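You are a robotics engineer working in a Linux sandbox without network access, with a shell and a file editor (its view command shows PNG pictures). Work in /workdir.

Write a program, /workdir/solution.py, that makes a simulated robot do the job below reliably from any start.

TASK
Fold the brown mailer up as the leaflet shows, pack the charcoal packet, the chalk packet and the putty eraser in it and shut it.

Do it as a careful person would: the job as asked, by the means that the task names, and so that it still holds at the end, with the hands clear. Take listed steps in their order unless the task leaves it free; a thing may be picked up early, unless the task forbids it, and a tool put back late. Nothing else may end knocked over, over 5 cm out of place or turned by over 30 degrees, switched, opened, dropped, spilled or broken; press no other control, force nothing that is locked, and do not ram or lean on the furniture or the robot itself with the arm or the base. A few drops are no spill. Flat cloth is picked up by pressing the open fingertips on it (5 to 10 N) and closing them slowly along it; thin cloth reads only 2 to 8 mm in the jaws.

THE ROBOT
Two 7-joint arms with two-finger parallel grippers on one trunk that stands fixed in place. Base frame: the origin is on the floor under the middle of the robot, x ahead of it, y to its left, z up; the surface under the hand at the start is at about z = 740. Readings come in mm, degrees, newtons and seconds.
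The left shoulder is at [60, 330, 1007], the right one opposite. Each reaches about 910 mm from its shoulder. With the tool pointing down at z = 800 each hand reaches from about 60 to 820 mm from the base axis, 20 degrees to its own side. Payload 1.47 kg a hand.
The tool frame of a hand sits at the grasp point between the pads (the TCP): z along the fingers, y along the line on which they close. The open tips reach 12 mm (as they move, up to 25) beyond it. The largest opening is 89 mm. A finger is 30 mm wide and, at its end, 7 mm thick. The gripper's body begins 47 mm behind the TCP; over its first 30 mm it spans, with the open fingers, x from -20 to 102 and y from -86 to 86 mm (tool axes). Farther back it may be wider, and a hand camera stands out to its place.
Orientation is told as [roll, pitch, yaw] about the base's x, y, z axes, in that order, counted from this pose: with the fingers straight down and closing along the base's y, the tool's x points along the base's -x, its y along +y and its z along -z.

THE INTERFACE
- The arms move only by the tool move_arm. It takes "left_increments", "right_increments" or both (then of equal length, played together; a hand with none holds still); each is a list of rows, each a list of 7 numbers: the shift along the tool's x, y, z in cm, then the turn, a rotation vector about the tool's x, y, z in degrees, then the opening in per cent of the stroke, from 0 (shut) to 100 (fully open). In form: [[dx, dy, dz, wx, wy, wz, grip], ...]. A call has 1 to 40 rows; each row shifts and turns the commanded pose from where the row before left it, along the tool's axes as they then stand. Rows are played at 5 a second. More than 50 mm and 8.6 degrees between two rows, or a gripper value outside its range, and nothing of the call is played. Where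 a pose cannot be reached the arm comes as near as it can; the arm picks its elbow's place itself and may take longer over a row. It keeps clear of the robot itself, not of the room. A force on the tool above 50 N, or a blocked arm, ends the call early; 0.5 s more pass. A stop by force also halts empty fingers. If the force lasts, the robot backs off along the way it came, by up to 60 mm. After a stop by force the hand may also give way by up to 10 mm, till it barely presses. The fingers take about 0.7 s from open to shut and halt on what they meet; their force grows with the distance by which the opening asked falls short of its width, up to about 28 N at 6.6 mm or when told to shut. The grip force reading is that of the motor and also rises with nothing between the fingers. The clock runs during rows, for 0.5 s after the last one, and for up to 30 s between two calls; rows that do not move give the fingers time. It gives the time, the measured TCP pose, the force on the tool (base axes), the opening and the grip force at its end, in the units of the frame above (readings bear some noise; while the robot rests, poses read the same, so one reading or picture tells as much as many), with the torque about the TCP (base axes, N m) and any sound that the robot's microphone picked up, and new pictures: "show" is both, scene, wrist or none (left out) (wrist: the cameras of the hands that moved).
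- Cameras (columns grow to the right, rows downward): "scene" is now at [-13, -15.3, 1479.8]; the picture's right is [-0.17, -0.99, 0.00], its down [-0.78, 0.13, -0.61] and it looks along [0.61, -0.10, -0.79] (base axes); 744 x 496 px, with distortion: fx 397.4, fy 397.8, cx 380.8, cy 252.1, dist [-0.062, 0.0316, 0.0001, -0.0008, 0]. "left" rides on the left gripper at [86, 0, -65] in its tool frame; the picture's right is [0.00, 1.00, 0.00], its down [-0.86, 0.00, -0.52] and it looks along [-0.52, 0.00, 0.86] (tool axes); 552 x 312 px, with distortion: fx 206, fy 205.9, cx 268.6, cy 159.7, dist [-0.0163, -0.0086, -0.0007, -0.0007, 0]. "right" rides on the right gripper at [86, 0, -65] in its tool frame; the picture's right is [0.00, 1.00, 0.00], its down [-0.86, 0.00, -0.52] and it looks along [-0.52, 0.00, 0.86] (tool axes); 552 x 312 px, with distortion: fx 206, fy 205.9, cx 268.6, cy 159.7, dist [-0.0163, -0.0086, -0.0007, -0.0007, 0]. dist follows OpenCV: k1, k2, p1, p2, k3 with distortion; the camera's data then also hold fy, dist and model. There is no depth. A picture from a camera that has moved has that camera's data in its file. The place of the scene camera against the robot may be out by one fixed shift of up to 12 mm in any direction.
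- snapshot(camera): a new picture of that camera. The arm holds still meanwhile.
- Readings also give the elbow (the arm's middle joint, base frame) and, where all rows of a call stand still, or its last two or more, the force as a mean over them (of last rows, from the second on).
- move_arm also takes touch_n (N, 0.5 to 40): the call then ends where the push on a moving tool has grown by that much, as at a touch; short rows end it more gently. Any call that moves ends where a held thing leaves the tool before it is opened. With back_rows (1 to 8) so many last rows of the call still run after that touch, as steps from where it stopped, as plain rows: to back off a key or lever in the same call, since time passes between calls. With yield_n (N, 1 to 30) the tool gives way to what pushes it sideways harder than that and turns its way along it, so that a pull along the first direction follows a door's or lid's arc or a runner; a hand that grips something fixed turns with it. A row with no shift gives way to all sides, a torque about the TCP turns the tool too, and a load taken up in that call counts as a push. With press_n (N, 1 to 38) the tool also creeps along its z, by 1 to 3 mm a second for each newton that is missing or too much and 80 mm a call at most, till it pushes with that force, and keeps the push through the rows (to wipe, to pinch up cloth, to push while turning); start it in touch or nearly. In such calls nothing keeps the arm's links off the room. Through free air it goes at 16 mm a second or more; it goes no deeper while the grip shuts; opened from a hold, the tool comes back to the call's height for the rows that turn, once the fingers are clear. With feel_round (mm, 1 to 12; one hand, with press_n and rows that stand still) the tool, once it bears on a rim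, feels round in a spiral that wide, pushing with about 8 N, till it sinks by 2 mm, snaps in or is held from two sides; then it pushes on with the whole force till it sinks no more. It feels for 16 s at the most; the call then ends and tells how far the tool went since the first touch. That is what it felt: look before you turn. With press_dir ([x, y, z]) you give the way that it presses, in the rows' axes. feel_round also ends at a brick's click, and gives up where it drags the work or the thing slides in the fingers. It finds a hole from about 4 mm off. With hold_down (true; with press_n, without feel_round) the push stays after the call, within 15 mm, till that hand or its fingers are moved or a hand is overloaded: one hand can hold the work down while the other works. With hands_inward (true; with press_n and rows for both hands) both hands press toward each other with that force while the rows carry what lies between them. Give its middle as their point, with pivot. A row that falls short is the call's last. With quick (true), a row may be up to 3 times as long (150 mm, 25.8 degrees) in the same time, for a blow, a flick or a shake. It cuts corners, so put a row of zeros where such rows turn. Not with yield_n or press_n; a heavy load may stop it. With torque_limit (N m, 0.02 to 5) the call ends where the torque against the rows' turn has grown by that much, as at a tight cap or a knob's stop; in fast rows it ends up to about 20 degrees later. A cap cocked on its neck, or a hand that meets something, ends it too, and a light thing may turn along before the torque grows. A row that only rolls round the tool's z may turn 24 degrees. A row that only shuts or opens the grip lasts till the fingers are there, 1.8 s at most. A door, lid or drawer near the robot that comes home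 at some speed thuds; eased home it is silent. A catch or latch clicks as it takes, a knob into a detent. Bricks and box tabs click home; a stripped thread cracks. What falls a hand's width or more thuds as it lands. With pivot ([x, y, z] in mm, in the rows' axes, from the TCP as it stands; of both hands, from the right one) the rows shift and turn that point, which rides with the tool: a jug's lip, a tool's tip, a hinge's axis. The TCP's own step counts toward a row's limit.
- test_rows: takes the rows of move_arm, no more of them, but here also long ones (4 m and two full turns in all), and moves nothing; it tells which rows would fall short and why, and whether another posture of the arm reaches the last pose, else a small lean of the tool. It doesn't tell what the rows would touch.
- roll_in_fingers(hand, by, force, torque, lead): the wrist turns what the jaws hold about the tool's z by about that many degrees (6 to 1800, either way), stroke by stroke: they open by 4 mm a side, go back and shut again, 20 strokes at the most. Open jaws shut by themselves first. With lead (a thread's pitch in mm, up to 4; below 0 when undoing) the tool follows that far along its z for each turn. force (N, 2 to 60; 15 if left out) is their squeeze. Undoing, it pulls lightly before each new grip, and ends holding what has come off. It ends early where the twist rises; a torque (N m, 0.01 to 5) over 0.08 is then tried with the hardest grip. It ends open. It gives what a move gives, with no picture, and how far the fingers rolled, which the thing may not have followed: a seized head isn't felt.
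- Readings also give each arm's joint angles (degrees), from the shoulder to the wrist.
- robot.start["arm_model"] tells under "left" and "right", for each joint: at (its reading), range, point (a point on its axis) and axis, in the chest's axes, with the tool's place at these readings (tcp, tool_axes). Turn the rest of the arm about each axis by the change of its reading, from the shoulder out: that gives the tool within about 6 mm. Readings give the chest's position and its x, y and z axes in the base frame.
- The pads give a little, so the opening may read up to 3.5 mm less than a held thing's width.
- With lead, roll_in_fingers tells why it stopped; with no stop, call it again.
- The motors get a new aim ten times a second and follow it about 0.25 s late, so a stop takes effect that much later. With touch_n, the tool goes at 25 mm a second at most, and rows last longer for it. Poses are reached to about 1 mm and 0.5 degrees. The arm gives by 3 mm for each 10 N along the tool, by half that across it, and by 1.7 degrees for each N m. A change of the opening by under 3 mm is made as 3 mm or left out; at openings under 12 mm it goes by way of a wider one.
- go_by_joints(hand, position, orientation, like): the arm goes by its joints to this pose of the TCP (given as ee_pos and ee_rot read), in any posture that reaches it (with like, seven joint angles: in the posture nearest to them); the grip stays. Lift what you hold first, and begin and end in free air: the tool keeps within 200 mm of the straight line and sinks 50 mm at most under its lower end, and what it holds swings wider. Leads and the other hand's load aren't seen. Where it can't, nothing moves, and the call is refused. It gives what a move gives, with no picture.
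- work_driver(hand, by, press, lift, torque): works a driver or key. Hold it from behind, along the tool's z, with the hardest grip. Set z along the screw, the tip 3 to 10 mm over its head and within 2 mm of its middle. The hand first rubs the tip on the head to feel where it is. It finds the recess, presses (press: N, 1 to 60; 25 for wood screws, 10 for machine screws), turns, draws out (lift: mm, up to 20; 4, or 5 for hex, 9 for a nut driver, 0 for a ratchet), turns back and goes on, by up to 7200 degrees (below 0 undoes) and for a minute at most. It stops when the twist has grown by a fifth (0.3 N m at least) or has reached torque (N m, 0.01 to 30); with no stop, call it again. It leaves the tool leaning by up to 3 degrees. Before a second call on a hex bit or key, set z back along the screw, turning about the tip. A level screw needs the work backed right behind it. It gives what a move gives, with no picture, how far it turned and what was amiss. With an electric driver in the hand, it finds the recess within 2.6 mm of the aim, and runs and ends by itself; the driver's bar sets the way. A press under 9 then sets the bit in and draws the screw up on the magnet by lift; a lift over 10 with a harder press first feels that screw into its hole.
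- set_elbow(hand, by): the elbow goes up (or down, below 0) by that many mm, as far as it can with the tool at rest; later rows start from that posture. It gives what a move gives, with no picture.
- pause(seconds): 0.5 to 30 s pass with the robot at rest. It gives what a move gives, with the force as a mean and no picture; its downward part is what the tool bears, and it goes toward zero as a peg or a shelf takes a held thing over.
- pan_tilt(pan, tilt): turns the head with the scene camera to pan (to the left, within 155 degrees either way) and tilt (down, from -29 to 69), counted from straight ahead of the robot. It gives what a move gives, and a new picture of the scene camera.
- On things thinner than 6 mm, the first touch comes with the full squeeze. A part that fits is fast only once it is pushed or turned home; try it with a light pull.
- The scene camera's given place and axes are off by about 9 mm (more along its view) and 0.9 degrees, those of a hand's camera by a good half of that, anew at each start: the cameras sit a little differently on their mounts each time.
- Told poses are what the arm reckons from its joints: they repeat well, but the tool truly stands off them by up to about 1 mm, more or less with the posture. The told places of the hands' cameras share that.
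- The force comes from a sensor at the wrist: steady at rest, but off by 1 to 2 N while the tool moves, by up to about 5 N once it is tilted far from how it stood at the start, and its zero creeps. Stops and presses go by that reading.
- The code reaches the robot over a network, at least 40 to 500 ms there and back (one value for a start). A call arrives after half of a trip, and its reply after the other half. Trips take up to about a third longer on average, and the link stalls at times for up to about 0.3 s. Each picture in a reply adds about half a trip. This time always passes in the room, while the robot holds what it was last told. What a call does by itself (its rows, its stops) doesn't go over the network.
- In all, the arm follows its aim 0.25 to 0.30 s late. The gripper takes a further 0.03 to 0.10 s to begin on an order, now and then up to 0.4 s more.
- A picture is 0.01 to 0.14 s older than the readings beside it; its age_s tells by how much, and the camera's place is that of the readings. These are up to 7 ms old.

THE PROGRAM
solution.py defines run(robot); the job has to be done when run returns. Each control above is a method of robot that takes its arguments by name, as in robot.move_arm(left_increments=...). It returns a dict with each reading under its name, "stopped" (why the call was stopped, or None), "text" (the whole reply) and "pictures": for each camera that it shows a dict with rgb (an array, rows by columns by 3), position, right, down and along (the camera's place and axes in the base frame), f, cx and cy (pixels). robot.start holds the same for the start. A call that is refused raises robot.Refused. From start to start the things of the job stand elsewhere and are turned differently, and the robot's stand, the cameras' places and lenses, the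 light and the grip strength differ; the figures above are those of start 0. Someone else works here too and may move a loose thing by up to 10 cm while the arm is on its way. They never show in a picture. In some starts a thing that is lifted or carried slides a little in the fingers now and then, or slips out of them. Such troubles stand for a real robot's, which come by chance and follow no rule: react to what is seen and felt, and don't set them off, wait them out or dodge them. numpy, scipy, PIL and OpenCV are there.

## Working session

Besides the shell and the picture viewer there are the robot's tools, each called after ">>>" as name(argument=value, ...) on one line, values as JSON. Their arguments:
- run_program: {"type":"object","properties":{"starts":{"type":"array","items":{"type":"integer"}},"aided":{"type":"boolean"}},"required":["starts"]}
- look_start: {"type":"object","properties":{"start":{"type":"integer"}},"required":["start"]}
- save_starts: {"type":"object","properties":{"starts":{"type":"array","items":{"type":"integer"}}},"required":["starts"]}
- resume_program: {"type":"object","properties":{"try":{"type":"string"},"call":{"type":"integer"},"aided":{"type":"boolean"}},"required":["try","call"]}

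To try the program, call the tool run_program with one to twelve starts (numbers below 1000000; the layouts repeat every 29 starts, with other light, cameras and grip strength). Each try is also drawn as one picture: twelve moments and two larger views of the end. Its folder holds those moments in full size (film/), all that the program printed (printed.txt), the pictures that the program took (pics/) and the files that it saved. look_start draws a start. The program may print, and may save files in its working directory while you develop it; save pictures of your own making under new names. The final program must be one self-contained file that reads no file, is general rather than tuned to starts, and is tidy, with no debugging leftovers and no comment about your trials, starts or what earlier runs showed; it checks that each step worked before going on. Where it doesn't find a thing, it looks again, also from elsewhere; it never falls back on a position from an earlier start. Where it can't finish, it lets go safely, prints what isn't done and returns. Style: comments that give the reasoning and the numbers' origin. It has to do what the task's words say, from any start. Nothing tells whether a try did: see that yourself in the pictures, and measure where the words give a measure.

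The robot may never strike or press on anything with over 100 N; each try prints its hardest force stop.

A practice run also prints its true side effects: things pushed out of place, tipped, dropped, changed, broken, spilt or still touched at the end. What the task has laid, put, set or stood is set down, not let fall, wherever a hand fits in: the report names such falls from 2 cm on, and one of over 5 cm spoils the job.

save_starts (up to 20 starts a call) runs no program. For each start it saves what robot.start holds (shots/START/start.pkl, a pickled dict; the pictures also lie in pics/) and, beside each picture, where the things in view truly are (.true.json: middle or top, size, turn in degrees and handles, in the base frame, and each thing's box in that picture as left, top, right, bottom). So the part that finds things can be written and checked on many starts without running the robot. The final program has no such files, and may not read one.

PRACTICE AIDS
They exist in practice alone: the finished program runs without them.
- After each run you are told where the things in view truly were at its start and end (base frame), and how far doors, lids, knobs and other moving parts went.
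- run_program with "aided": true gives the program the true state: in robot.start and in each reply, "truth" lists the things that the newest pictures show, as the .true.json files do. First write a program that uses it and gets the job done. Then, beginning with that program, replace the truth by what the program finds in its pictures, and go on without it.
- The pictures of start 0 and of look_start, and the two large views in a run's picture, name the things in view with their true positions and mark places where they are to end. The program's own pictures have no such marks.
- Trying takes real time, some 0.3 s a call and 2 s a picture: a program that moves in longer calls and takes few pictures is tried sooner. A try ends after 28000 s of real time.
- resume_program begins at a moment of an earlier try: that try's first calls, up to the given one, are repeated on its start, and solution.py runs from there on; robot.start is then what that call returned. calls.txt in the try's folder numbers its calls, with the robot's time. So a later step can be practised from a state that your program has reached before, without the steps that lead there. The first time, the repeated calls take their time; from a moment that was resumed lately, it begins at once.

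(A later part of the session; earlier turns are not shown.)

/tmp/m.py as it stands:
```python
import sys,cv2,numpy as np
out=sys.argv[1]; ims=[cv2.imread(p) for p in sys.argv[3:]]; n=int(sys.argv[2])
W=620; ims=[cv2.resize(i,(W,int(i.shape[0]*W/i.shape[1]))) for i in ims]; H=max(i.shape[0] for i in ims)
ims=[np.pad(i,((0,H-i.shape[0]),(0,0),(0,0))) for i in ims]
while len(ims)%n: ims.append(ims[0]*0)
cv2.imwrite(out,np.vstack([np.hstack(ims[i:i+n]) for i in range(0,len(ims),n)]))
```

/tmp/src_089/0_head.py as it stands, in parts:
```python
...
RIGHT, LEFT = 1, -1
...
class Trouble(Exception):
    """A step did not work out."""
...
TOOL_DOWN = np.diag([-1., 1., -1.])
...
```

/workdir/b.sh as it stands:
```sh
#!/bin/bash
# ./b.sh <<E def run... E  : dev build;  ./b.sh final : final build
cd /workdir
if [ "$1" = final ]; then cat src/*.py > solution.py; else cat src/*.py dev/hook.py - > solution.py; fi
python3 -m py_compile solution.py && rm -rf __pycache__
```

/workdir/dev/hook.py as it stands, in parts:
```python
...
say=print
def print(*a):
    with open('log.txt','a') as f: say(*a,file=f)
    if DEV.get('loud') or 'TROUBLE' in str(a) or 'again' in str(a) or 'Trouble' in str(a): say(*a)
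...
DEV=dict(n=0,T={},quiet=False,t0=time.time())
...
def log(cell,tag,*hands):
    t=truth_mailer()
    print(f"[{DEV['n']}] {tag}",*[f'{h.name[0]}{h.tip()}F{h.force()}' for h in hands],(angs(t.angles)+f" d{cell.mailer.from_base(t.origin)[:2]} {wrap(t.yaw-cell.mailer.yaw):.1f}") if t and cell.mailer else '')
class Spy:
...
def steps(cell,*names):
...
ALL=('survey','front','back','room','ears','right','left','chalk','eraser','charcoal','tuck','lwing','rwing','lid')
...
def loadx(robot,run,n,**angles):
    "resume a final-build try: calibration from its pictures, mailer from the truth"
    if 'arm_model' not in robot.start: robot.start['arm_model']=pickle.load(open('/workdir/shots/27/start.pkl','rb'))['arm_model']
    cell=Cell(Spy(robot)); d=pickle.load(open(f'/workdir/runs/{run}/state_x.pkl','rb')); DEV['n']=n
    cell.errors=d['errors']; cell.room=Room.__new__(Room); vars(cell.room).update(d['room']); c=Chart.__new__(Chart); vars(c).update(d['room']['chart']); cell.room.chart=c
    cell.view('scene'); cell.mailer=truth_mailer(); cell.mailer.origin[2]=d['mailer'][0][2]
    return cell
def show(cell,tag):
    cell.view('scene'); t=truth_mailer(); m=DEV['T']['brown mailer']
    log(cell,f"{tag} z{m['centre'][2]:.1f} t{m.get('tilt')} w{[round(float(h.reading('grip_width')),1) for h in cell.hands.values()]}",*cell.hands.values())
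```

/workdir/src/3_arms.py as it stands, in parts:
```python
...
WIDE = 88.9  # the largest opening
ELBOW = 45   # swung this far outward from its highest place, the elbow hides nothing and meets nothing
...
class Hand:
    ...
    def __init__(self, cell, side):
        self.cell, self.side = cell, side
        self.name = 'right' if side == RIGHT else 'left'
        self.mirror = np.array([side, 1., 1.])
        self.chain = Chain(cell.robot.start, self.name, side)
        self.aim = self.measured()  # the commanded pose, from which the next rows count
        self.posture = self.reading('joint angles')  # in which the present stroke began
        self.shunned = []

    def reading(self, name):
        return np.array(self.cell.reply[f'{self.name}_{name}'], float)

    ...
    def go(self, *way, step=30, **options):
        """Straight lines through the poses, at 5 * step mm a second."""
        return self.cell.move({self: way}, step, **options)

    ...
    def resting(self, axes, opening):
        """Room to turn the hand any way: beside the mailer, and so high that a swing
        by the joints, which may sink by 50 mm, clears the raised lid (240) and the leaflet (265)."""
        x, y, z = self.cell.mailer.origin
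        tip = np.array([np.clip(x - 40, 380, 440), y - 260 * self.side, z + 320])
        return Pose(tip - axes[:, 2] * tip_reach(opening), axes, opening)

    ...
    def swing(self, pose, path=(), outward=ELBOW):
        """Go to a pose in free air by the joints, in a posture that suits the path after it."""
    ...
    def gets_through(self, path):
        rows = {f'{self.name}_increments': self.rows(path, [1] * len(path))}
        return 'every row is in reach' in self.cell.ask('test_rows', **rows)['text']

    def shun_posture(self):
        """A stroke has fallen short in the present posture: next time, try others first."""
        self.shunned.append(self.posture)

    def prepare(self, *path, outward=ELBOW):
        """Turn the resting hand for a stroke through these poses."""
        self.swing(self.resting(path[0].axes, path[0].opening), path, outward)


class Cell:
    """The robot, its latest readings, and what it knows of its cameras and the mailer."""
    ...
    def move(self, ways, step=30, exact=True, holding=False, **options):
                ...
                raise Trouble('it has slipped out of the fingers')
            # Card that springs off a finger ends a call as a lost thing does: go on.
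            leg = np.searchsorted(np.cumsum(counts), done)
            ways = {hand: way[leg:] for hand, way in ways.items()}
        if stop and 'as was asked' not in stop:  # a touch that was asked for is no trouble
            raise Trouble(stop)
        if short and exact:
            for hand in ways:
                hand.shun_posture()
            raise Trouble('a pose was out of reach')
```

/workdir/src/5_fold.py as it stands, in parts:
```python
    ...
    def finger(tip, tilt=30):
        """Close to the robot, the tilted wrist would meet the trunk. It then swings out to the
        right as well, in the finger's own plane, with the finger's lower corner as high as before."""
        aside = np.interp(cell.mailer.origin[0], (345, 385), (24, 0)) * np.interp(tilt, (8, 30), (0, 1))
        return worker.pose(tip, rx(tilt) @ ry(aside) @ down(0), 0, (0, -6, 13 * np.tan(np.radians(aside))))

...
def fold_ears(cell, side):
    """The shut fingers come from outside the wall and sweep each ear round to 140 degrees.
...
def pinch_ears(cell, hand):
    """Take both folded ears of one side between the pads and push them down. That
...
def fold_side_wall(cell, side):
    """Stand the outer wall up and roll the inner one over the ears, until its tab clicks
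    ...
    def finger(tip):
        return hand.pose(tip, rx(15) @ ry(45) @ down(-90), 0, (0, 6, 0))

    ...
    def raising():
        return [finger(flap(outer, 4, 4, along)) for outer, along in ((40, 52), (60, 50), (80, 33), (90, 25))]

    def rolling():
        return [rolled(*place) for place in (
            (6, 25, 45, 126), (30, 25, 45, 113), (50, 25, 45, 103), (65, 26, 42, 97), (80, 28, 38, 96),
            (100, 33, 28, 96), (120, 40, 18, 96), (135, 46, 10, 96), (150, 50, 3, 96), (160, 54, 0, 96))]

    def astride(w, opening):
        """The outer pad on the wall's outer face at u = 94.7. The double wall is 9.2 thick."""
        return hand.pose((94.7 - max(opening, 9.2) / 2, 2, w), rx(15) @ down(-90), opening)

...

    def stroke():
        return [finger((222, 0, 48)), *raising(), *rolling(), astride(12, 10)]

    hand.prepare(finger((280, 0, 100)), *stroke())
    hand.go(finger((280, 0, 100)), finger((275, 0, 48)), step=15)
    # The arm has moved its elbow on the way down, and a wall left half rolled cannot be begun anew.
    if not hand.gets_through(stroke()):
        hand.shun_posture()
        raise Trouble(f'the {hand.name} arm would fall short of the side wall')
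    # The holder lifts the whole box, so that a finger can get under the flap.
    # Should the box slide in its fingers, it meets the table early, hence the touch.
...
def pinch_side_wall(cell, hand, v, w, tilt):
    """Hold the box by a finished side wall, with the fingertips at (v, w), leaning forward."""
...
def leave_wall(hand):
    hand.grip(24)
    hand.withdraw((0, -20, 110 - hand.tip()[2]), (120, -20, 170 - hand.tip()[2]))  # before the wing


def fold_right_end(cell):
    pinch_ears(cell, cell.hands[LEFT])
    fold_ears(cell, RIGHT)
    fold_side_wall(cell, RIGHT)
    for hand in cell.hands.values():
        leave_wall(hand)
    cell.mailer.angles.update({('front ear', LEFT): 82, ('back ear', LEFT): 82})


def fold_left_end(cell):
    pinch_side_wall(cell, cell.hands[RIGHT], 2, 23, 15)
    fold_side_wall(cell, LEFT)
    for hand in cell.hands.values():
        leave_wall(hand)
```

>>> resume_program(try="089_start86", call=3)

```text
start 86: the program ran to its end; ended at 524 s after 201 calls; force stops 0; side effects: none; picture: runs/097_start86/film.png
truly, at the start (base frame, mm): brown mailer middle [435.0, 245.0, 741.0], turned -113.0 degrees; charcoal packet middle [540.0, -259.0, 757.0], turned 116.0 degrees; brown mailer inside top [439.0, 243.0, 743.0], turned -113.0 degrees; chalk packet middle [619.0, -226.0, 757.0], turned 113.0 degrees; putty eraser middle [695.0, -194.0, 757.0], turned 109.0 degrees; brown mailer right outer wall middle [385.0, 125.0, 741.0], turned to -0.0 degrees (shut 90.0, open 0.0); brown mailer right back ear middle [471.0, 107.0, 741.0], turned to 0.0 degrees (shut 90.0, open 0.0); brown mailer back wall middle [516.0, 211.0, 741.0], turned to -0.0 degrees (shut 90.0, open 0.0); brown mailer right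 wall top middle [369.0, 88.0, 741.0], turned to 0.0 degrees (shut 90.0, open 0.0); brown mailer right front ear middle [312.0, 174.0, 741.0], turned to -0.0 degrees (shut 90.0, open 0.0); brown mailer front wall middle [354.0, 279.0, 741.0], turned to -0.0 degrees (shut 90.0, open 0.0); brown mailer right inner wall middle [354.0, 52.0, 741.0], turned to 0.0 degrees (shut 90.0, open 0.0); brown mailer right lid wing middle [553.0, 77.0, 741.0], turned to 0.0 degrees (shut 90.0, open 0.0); brown mailer lid middle [596.0, 177.0, 741.0], turned to -0.0 degrees (shut 90.0, open 0.0); goods board middle [615.0, -228.0, 750.0], turned 113.0 degrees; brown mailer left back ear middle [558.0, 315.0, 741.0], turned to 0.0 degrees (shut 90.0, open 0.0)
truly, at the end (base frame, mm): brown mailer middle [435.0, 245.0, 741.0], turned -113.0 degrees; charcoal packet middle [540.0, -259.0, 757.0], turned 116.0 degrees; brown mailer inside top [439.0, 243.0, 743.0], turned -113.0 degrees; chalk packet middle [619.0, -226.0, 757.0], turned 113.0 degrees; putty eraser middle [695.0, -194.0, 757.0], turned 109.0 degrees; brown mailer front wall middle [354.0, 279.0, 741.0], turned to -0.0 degrees (shut 90.0, open 0.0); brown mailer left front ear middle [399.0, 382.0, 741.0], turned to -0.0 degrees (shut 90.0, open 0.0); brown mailer left outer wall middle [485.0, 365.0, 741.0], turned to -0.0 degrees (shut 90.0, open 0.0); brown mailer right front ear middle [312.0, 174.0, 741.0], turned to -0.0 degrees (shut 90.0, open 0.0); brown mailer back wall middle [516.0, 211.0, 741.0], turned to -0.0 degrees (shut 90.0, open 0.0); brown mailer left wall top middle [501.0, 401.0, 741.0], turned to 0.0 degrees (shut 90.0, open 0.0); brown mailer right outer wall middle [385.0, 125.0, 741.0],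 turned to -0.0 degrees (shut 90.0, open 0.0); brown mailer left back ear middle [558.0, 315.0, 741.0], turned to 0.0 degrees (shut 90.0, open 0.0); brown mailer left inner wall middle [516.0, 437.0, 741.0], turned to 0.0 degrees (shut 90.0, open 0.0); brown mailer right back ear middle [471.0, 107.0, 741.0], turned to 0.0 degrees (shut 90.0, open 0.0); brown mailer right wall top middle [369.0, 88.0, 741.0], turned to 0.0 degrees (shut 90.0, open 0.0)
truly, parts that move: brown mailer right outer wall turns from 90 (shut) to 0 (open) degrees: -0 at the start, -0 to -0 on the way, -0 at the end; brown mailer right back ear turns from 90 (shut) to 0 (open) degrees: 0 at the start, 0 to 0 on the way, 0 at the end; brown mailer back wall turns from 90 (shut) to 0 (open) degrees: -0 at the start, -0 to -0 on the way, -0 at the end; brown mailer right wall top turns from 90 (shut) to 0 (open) degrees: 0 at the start, 0 to 0 on the way, 0 at the end; brown mailer right front ear turns from 90 (shut) to 0 (open) degrees: -0 at the start, -0 to -0 on the way, -0 at the end; brown mailer front wall turns from 90 (shut) to 0 (open) degrees: -0 at the start, -0 to -0 on the way, -0 at the end; brown mailer right inner wall turns from 90 (shut) to 0 (open) degrees: 0 at the start, 0 to 0 on the way, 0 at the end; brown mailer right lid wing turns from 90 (shut) to 0 (open) degrees: 0 at the start, 0 to 0 on the way, 0 at the end
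(444, 107, -93)
  -50 1.9 [  65.   40. -125.  120.   59.  125.  109.] s-44 s-42 s-41 s-68 [113.  68. -85. 146.  90.  58. 142.] [   2.   58. 1112.]
  -35 0.8 [  65.   40. -125.  120.   59.  125.  109.] s-44 s-42 s-41 s-67 [113.  68. -86. 146.  91.  57. 142.] [   2.   58. 1114.]
(449, 120, -91)
  -50 1.7 [  63.   38. -124.  119.   59.  123.  110.] s-43 s-40 s-40 s-67 [112.  67. -85. 146.  90.  56. 143.] [   7.   59. 1117.]
  -35 0.7 [  63.   38. -124.  120.   60.  123.  110.] s-43 s-40 s-40 s-66 [112.  67. -86. 146.  90.  56. 142.] [   8.   59. 1118.]
(440, 200, -90)
  -50 1.3 [  37.   39. -112.  109.   58.  130.  100.] s-48 s-51 s-51 s-78 [105.  78. -89. 152.  97.  70. 130.] [  36.   39. 1064.]
  -35 2.8 [  37.   39. -112.  109.   58.  131.  101.] s-48 s-51 s-51 s-78 [105.  78. -88. 152.  98.  69. 130.] [  36.   39. 1065.]
(445, 60, -90)
  -50 1.9 [  74.   48. -132.  127.   65.  126.  114.] s-51 s-47 s-50 s-74 [118.  75. -86. 143.  91.  62. 154.] [ -27.   55. 1080.]
  -35 3.2 [  74.   47. -132.  127.   65.  126.  114.] s-51 s-47 s-50 s-74 [118.  75. -86. 142.  90.  62. 154.] [ -25.   54. 1080.]
(400, 150, -90)
  -50 1.8 [  53.   42. -124.  119.   57.  130.  102.] s-48 s-45 s-50 s-71 [121.  71. -89. 157.  94.  60. 141.] [ -37.   66. 1103.]
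  -35 3.3 [  53.   42. -124.  119.   57.  130.  102.] s-48 s-45 s-49 s-71 [121.  71. -89. 157.  93.  60. 141.] [ -38.   66. 1103.]
(380, 230, -85)
  -50 2.9 [  37.   33. -112.  110.   55.  126.  103.] s-40 s-41 s-45 s-78 [116.  78. -91. 165.  97.  69. 133.] [ -17.   49. 1067.]
  -35 4.4 [  37.   33. -112.  110.   55.  125.  103.] s-40 s-40 s-45 s-78 [116.  78. -91. 166.  97.  68. 133.] [ -20.   50. 1066.]
(455, 250, -95)
  -50 0.9 [ 18.  36. -94.  95.  56. 131.  99.] s-44 s-52 s-46 s-70 [ 91.  70. -88. 148.  95.  65. 115.] [ 106.   53. 1106.]
  -35 0.4 [ 18.  23. -84.  97.  49. 122. 105.] s-28 s-40 s-29 s-48 [ 89.  48. -84. 148.  86.  45. 115.] [ 115.  107. 1197.]
(430, 30, -85)
  -50 4.9 [  85.   53. -140.  135.   66.  123.  122.] s-52 s-45 s-53 s-67 [124.  68. -84. 143.  84.  54. 167.] [ -48.   74. 1113.]
  -35 6.2 [  85.   53. -140.  135.   66.  123.  122.] s-52 s-45 s-53 s-67 [124.  68. -84. 143.  85.  54. 167.] [ -48.   73. 1112.]
```

```bash
cd /workdir
cd runs/097_start86/pics; python3 /tmp/m.py /tmp/a.png 2 $(ls *_scene.png | sort -n | sed -n '2p;6p;8p;12p')
```

```text
(no output)
```

View /tmp/a.png

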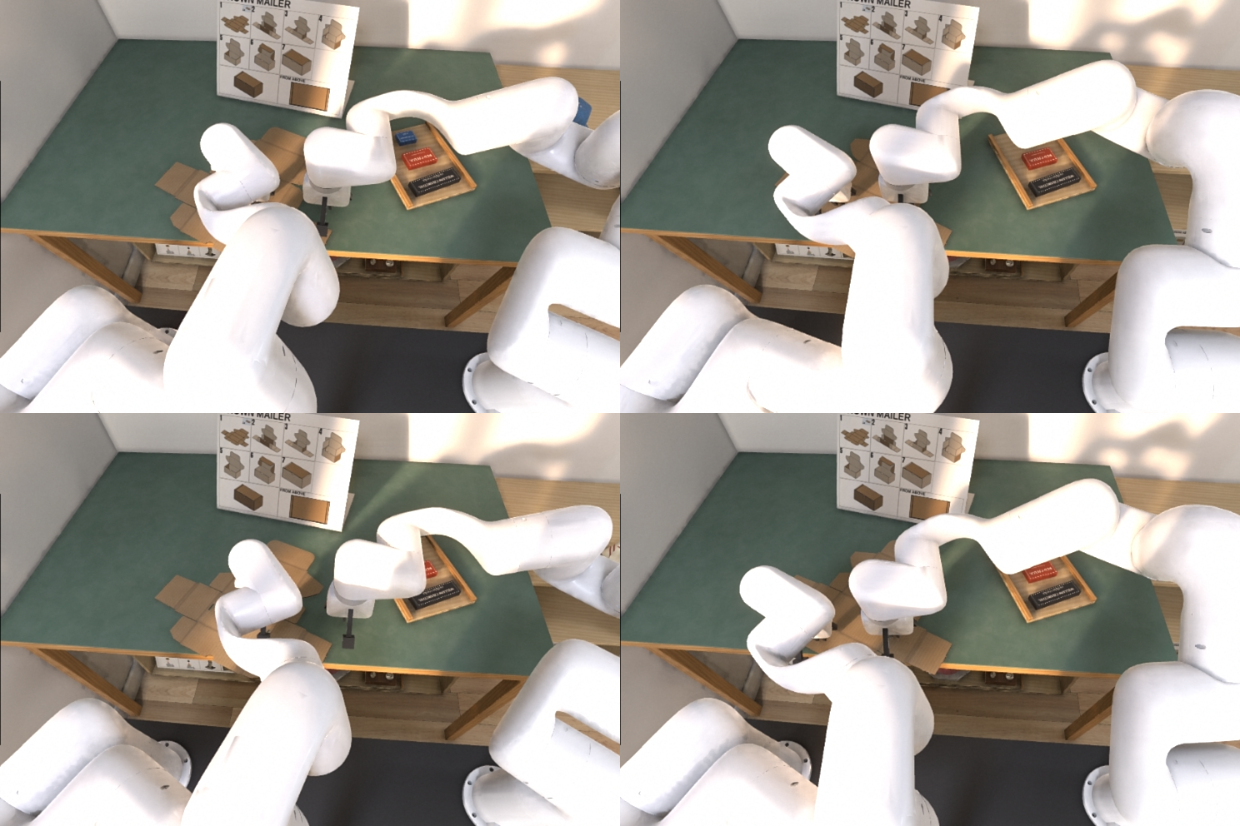

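```bash
cd /workdir && grep -n "LEFT" src/6_pack.py; sed -n '/^def pack_good/,$p' src/6_pack.py; sed -n '/^def find_good/,/^def /p' src/6_pack.py
```

```text
86:                 if name in ('front', ('outer', RIGHT), ('outer', LEFT))]
129:    hand = cell.hands[LEFT]
204:    hand, holder = cell.hands[RIGHT], cell.hands[LEFT]
def pack_good(cell, good):
    leeway = 0
    for attempt in range(9):
        look(cell)
        block = find_good(cell, good, with_head=attempt % 3 < 2)
        if lies_right(cell, good, block, leeway):
            return
        try:
            if inside_box(cell, block):
                leeway += 1
                nudge(cell, good, block, (0, good.v))
            elif by_the_box(cell, block):
                nudge(cell, good, block, (215, -20))  # the side flap lay there, so it is free
            elif attempt in (3, 6):  # it may lie too far away, or a neighbour leave no room for a finger
                aside = block.centre + 20 * (-1) ** attempt * block.axes[:, 1] - (15, 0, 0)
                nudge(cell, good, block, cell.mailer.from_base(aside)[:2])
            elif carry_in(cell, good, block, slack=(9, 9, 5)[attempt % 3]):
                return
        except Trouble as trouble:
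            print(f'The {good.name}: {trouble}. Trying again.')
            cell.let_go()
    raise Trouble('it is not in its place in the box')

def find_good(cell, good, with_head):
    """Look for it from the head, then in the box, then with the right hand elsewhere over the table."""
    def from_the_head():
        return see_good(cell, good, 'scene') if with_head else None

    block = from_the_head()
    if not block or by_the_box(cell, block):
        block = peek(cell, good) or block
    for spot in ((300, -520), (520, -280), (350, -100)):
        if not block:
            cell.hands[RIGHT].swing(Pose(np.array([*spot, TABLE + 330]), TOOL_DOWN, WIDE))
            block = from_the_head() or see_good(cell, good, 'right')
    if not block:
        raise Trouble('it is not to be seen')
    return block


def straddle(good, block, height, slack=0.):
```

```bash
cd /workdir && python3 - <<'E'
def sub(f,a,b):
    s=open(f).read(); assert s.count(a)==1,(f,a,s.count(a)); open(f,'w').write(s.replace(a,b))
A='src/3_arms.py'; F='src/5_fold.py'
sub(A,'''    def shun_posture(self):
        """A stroke has fallen short in the present posture: next time, try others first."""
        self.shunned.append(self.posture)

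''','')
sub(A,"""        self.shunned = []
""","""        self.shunned = []  # postures in which a stroke fell short; others are tried first
""")
sub(A,"hand.shun_posture()","hand.shunned.append(hand.posture)")
sub(F,'''    def stroke():
        return [finger((222, 0, 48)), *raising(), *rolling(), astride(12, 10)]

    hand.prepare(finger((280, 0, 100)), *stroke())
    hand.go(finger((280, 0, 100)), finger((275, 0, 48)), step=15)
    # The arm has moved its elbow on the way down, and a wall left half rolled cannot be begun anew.
    if not hand.gets_through(stroke()):
        hand.shun_posture()
        raise Trouble(f'the {hand.name} arm would fall short of the side wall')
''','''    # The left wrist ends close to its shoulder. With that elbow outward the last joint
    # would meet its stop, and with it on top the shoulder's first and third axes line up.
    hand.prepare(finger((280, 0, 100)), finger((222, 0, 48)), *raising(), *rolling()[::3], astride(12, 10),
                 outward=-ELBOW if side == LEFT else ELBOW)
    hand.go(finger((280, 0, 100)), finger((275, 0, 48)), step=15)
''')
sub(F,'''def fold_right_end(cell):
    pinch_ears(cell, cell.hands[LEFT])
    fold_ears(cell, RIGHT)
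    fold_side_wall(cell, RIGHT)
    for hand in cell.hands.values():
        leave_wall(hand)
    cell.mailer.angles.update({('front ear', LEFT): 82, ('back ear', LEFT): 82})
''','''def is_locked(cell, side):
    return cell.mailer.angles.get(('inner', side), 0) >= 90


def fold_right_end(cell):
    if not is_locked(cell, RIGHT):
        pinch_ears(cell, cell.hands[LEFT])
        fold_ears(cell, RIGHT)
        fold_side_wall(cell, RIGHT)
        for hand in cell.hands.values():
            leave_wall(hand)
''')
sub(F,'''    pinch_side_wall(cell, cell.hands[RIGHT], 2, 23, 15)
    fold_side_wall(cell, LEFT)
    for hand in cell.hands.values():
        leave_wall(hand)
''','''    if not is_locked(cell, LEFT):
        pinch_side_wall(cell, cell.hands[RIGHT], 2, 23, 15)
        fold_side_wall(cell, LEFT)
        for hand in cell.hands.values():
            leave_wall(hand)
    hand = cell.hands[LEFT]
    hand.swing(hand.resting(TOOL_DOWN, WIDE))  # its elbow out of the scene camera's view again
''')
E
grep -n "ear', LEFT\|ear', side" src/*.py
./b.sh <<'E'
def run(robot):
    DEV['aided']=True; DEV['loud']=True
    cell=loadx(robot,'089_start86',253)
    cell.mailer.angles={('outer',1):90,('top',1):85,('inner',1):95,('front ear',1):90,('back ear',1):90,'front':90,'back':89,('front ear',-1):82,('back ear',-1):82}
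    for h in cell.hands.values(): h.aim=h.aim._replace(opening=24)
    steps(cell,'left'); show(cell,'end'); say(cell.hands[LEFT].reading('joint angles'),cell.hands[LEFT].reading('elbow'))
E
```

```text
src/5_fold.py:166:        if cell.mailer.angles.get((wall + ' ear', side), 0) >= 82:
src/5_fold.py:182:        if gauge(cell, (wall + ' ear', side), (82, 40, 0)) < 82:
src/5_fold.py:291:                               ('front ear', side): 90, ('back ear', side): 90, 'front': 90, 'back': 89})
```

>>> resume_program(try="089_start86", call=253, aided=true)

```text
start 86: the program ran to its end; ended at 587 s after 36 calls; force stops 0; side effects: none; picture: runs/098_start86/film.png
truly, at the start (base frame, mm): brown mailer middle [435.0, 245.0, 741.0], turned -113.0 degrees; charcoal packet middle [540.0, -259.0, 757.0], turned 116.0 degrees; brown mailer inside top [439.0, 243.0, 743.0], turned -113.0 degrees; chalk packet middle [619.0, -226.0, 757.0], turned 113.0 degrees; putty eraser middle [695.0, -194.0, 757.0], turned 109.0 degrees; brown mailer right outer wall middle [385.0, 125.0, 741.0], turned to -0.0 degrees (shut 90.0, open 0.0); brown mailer right back ear middle [471.0, 107.0, 741.0], turned to 0.0 degrees (shut 90.0, open 0.0); brown mailer back wall middle [516.0, 211.0, 741.0], turned to -0.0 degrees (shut 90.0, open 0.0); brown mailer right wall top middle [369.0, 88.0, 741.0], turned to 0.0 degrees (shut 90.0, open 0.0); brown mailer right front ear middle [312.0, 174.0, 741.0], turned to -0.0 degrees (shut 90.0, open 0.0); brown mailer front wall middle [354.0, 279.0, 741.0], turned to -0.0 degrees (shut 90.0, open 0.0); brown mailer right inner wall middle [354.0, 52.0, 741.0], turned to 0.0 degrees (shut 90.0, open 0.0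); brown mailer right lid wing middle [553.0, 77.0, 741.0], turned to 0.0 degrees (shut 90.0, open 0.0); brown mailer lid middle [596.0, 177.0, 741.0], turned to -0.0 degrees (shut 90.0, open 0.0); goods board middle [615.0, -228.0, 750.0], turned 113.0 degrees; brown mailer left back ear middle [558.0, 315.0, 741.0], turned to 0.0 degrees (shut 90.0, open 0.0)
truly, at the end (base frame, mm): brown mailer middle [450.0, 123.0, 741.0], turned -90.0 degrees; charcoal packet middle [540.0, -259.0, 757.0], turned 116.0 degrees; brown mailer inside top [454.0, 123.0, 743.0], turned -90.0 degrees; chalk packet middle [619.0, -226.0, 757.0], turned 113.0 degrees; putty eraser middle [695.0, -194.0, 757.0], turned 109.0 degrees; brown mailer left lid wing middle [502.0, 232.0, 863.0], turned to 0.0 degrees (shut 90.0, open 0.0); brown mailer right lid wing middle [503.0, 15.0, 863.0], turned to 0.1 degrees (shut 90.0, open 0.0); brown mailer tuck flap middle [503.0, 123.0, 947.0], turned to -0.0 degrees (shut 90.0, open 0.0); brown mailer left wall top middle [449.0, 213.0, 814.0], turned to 93.3 degrees (shut 90.0, open 0.0); brown mailer right wall top middle [450.0, 33.0, 815.0], turned to 85.4 degrees (shut 90.0, open 0.0); brown mailer left outer wall middle [449.0, 217.0, 778.0], turned to 89.6 degrees (shut 90.0, open 0.0); brown mailer left front ear middle [420.0, 213.0, 777.0], turned to 89.5 degrees (shut 90.0, open 0.0); brown mailer left inner wall middle [449.0, 210.0, 779.0], turned to 86.1 degrees (shut 90.0, open 0.0); brown mailer lid middle [502.0, 123.0, 864.0], turned to 0.4 degrees (shut 90.0, open 0.0); brown mailer left back ear middle [478.0, 213.0, 777.0], turned to 89.4 degrees (shut 90.0, open 0.0); brown mailer right outer wall middle [450.0, 30.0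, 778.0], turned to 89.6 degrees (shut 90.0, open 0.0)
truly, parts that move: brown mailer right outer wall turns from 90 (shut) to 0 (open) degrees: -0 at the start, -0 to 90.3 on the way, 89.6 at the end; brown mailer right back ear turns from 90 (shut) to 0 (open) degrees: 0 at the start, 0 to 89.8 on the way, 89.8 at the end; brown mailer back wall turns from 90 (shut) to 0 (open) degrees: -0 at the start, -0 to 89.3 on the way, 89.3 at the end; brown mailer right wall top turns from 90 (shut) to 0 (open) degrees: 0 at the start, 0 to 85.8 on the way, 85.4 at the end; brown mailer right front ear turns from 90 (shut) to 0 (open) degrees: -0 at the start, -0 to 89.8 on the way, 89.5 at the end; brown mailer front wall turns from 90 (shut) to 0 (open) degrees: -0 at the start, -0 to 89.2 on the way, 89.2 at the end; brown mailer right inner wall turns from 90 (shut) to 0 (open) degrees: 0 at the start, 0 to 94.9 on the way, 94 at the end; brown mailer right lid wing turns from 90 (shut) to 0 (open) degrees: 0 at the start, 0 to 0.1 on the way, 0.1 at the end
[260] look n392 s0.40  | B88 F88 Ro90 Rt85 Ri94 Rbe89 Rfe89 d[-0.4  0.9] 0.3
[262] grip r 0 -> 9.6 20N
[263] grip l 0 -> 0.0 16N
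[272] look n172 s0.39 Lo~21 Li~4 | B88 F88 Ro90 Rt86 Ri95 Rbe90 Rfe90 Lo18 Lt8 Li7 d[ 1.9 -0.2] -0.2
   >279 move heard: click
== left done at call 288 t=587s real=122s
ALL DONE
[289] end z741.0 t0 w[23.6, 88.7] r[260.1 -38.1 320.1]F[0.1 0.4 0.2] l[259.7 -41.7 319.6]F[ 0.2 -0.   0.5] Ro90 Rt85 Lo90 Lt93 Li86 Lbe89 Lfe90 d[1.3 0.3] 0.7
[-111.3   49.7  130.4  120.4  -35.9   95.7 -152.8] [  23.9  532.  1222. ]
```

```bash
cd /workdir
python3 - <<'E'
import glob,re,numpy as np
np.set_printoptions(precision=1,suppress=True,linewidth=200)
R={'R':[],'L':[]}
for f in sorted(glob.glob('runs/08[457]*/log.txt')):
    L=open(f).read().split('\n'); prev=None
    for i,l in enumerate(L):
        m=re.search(r' d\[ *(-?[\d.]+) +(-?[\d.]+) *\] (-?[\d.]+)',l)
        if not m: continue
        d=[float(x) for x in m.groups()]
        s=re.search(r'look.*\|.* ([RL])o1\d',l)
        if s: R[s[1]].append(prev+d)
        prev=d
for k,v in R.items():
    v=np.array(v); print(k,len(v),'mean',v.mean(0),'sd',v.std(0),'max',np.abs(v).max(0))
E
grep -h -A1 "look.*|.* [RL]o1[0-9]" runs/08[457]*/log.txt | grep -c MOVED
```

```text
R 19 mean [-0.9 -0.4  0.   0.7  0.1 -0.1] sd [0.7 0.6 0.2 1.  0.7 0.3] max [2.2 1.4 0.4 2.7 1.4 0.9]
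L 19 mean [-0.1  0.3  0.1 -0.5 -0.9  0. ] sd [0.7 0.7 0.3 0.6 0.7 0.3] max [1.6 1.7 0.4 1.7 2.1 0.6]
0
```

```bash
cd /workdir && ./b.sh <<'E'
def run(robot):
    DEV['aided']=True
    steps(Cell(Spy(robot)),*ALL)
E
```

```text
(no output)
```

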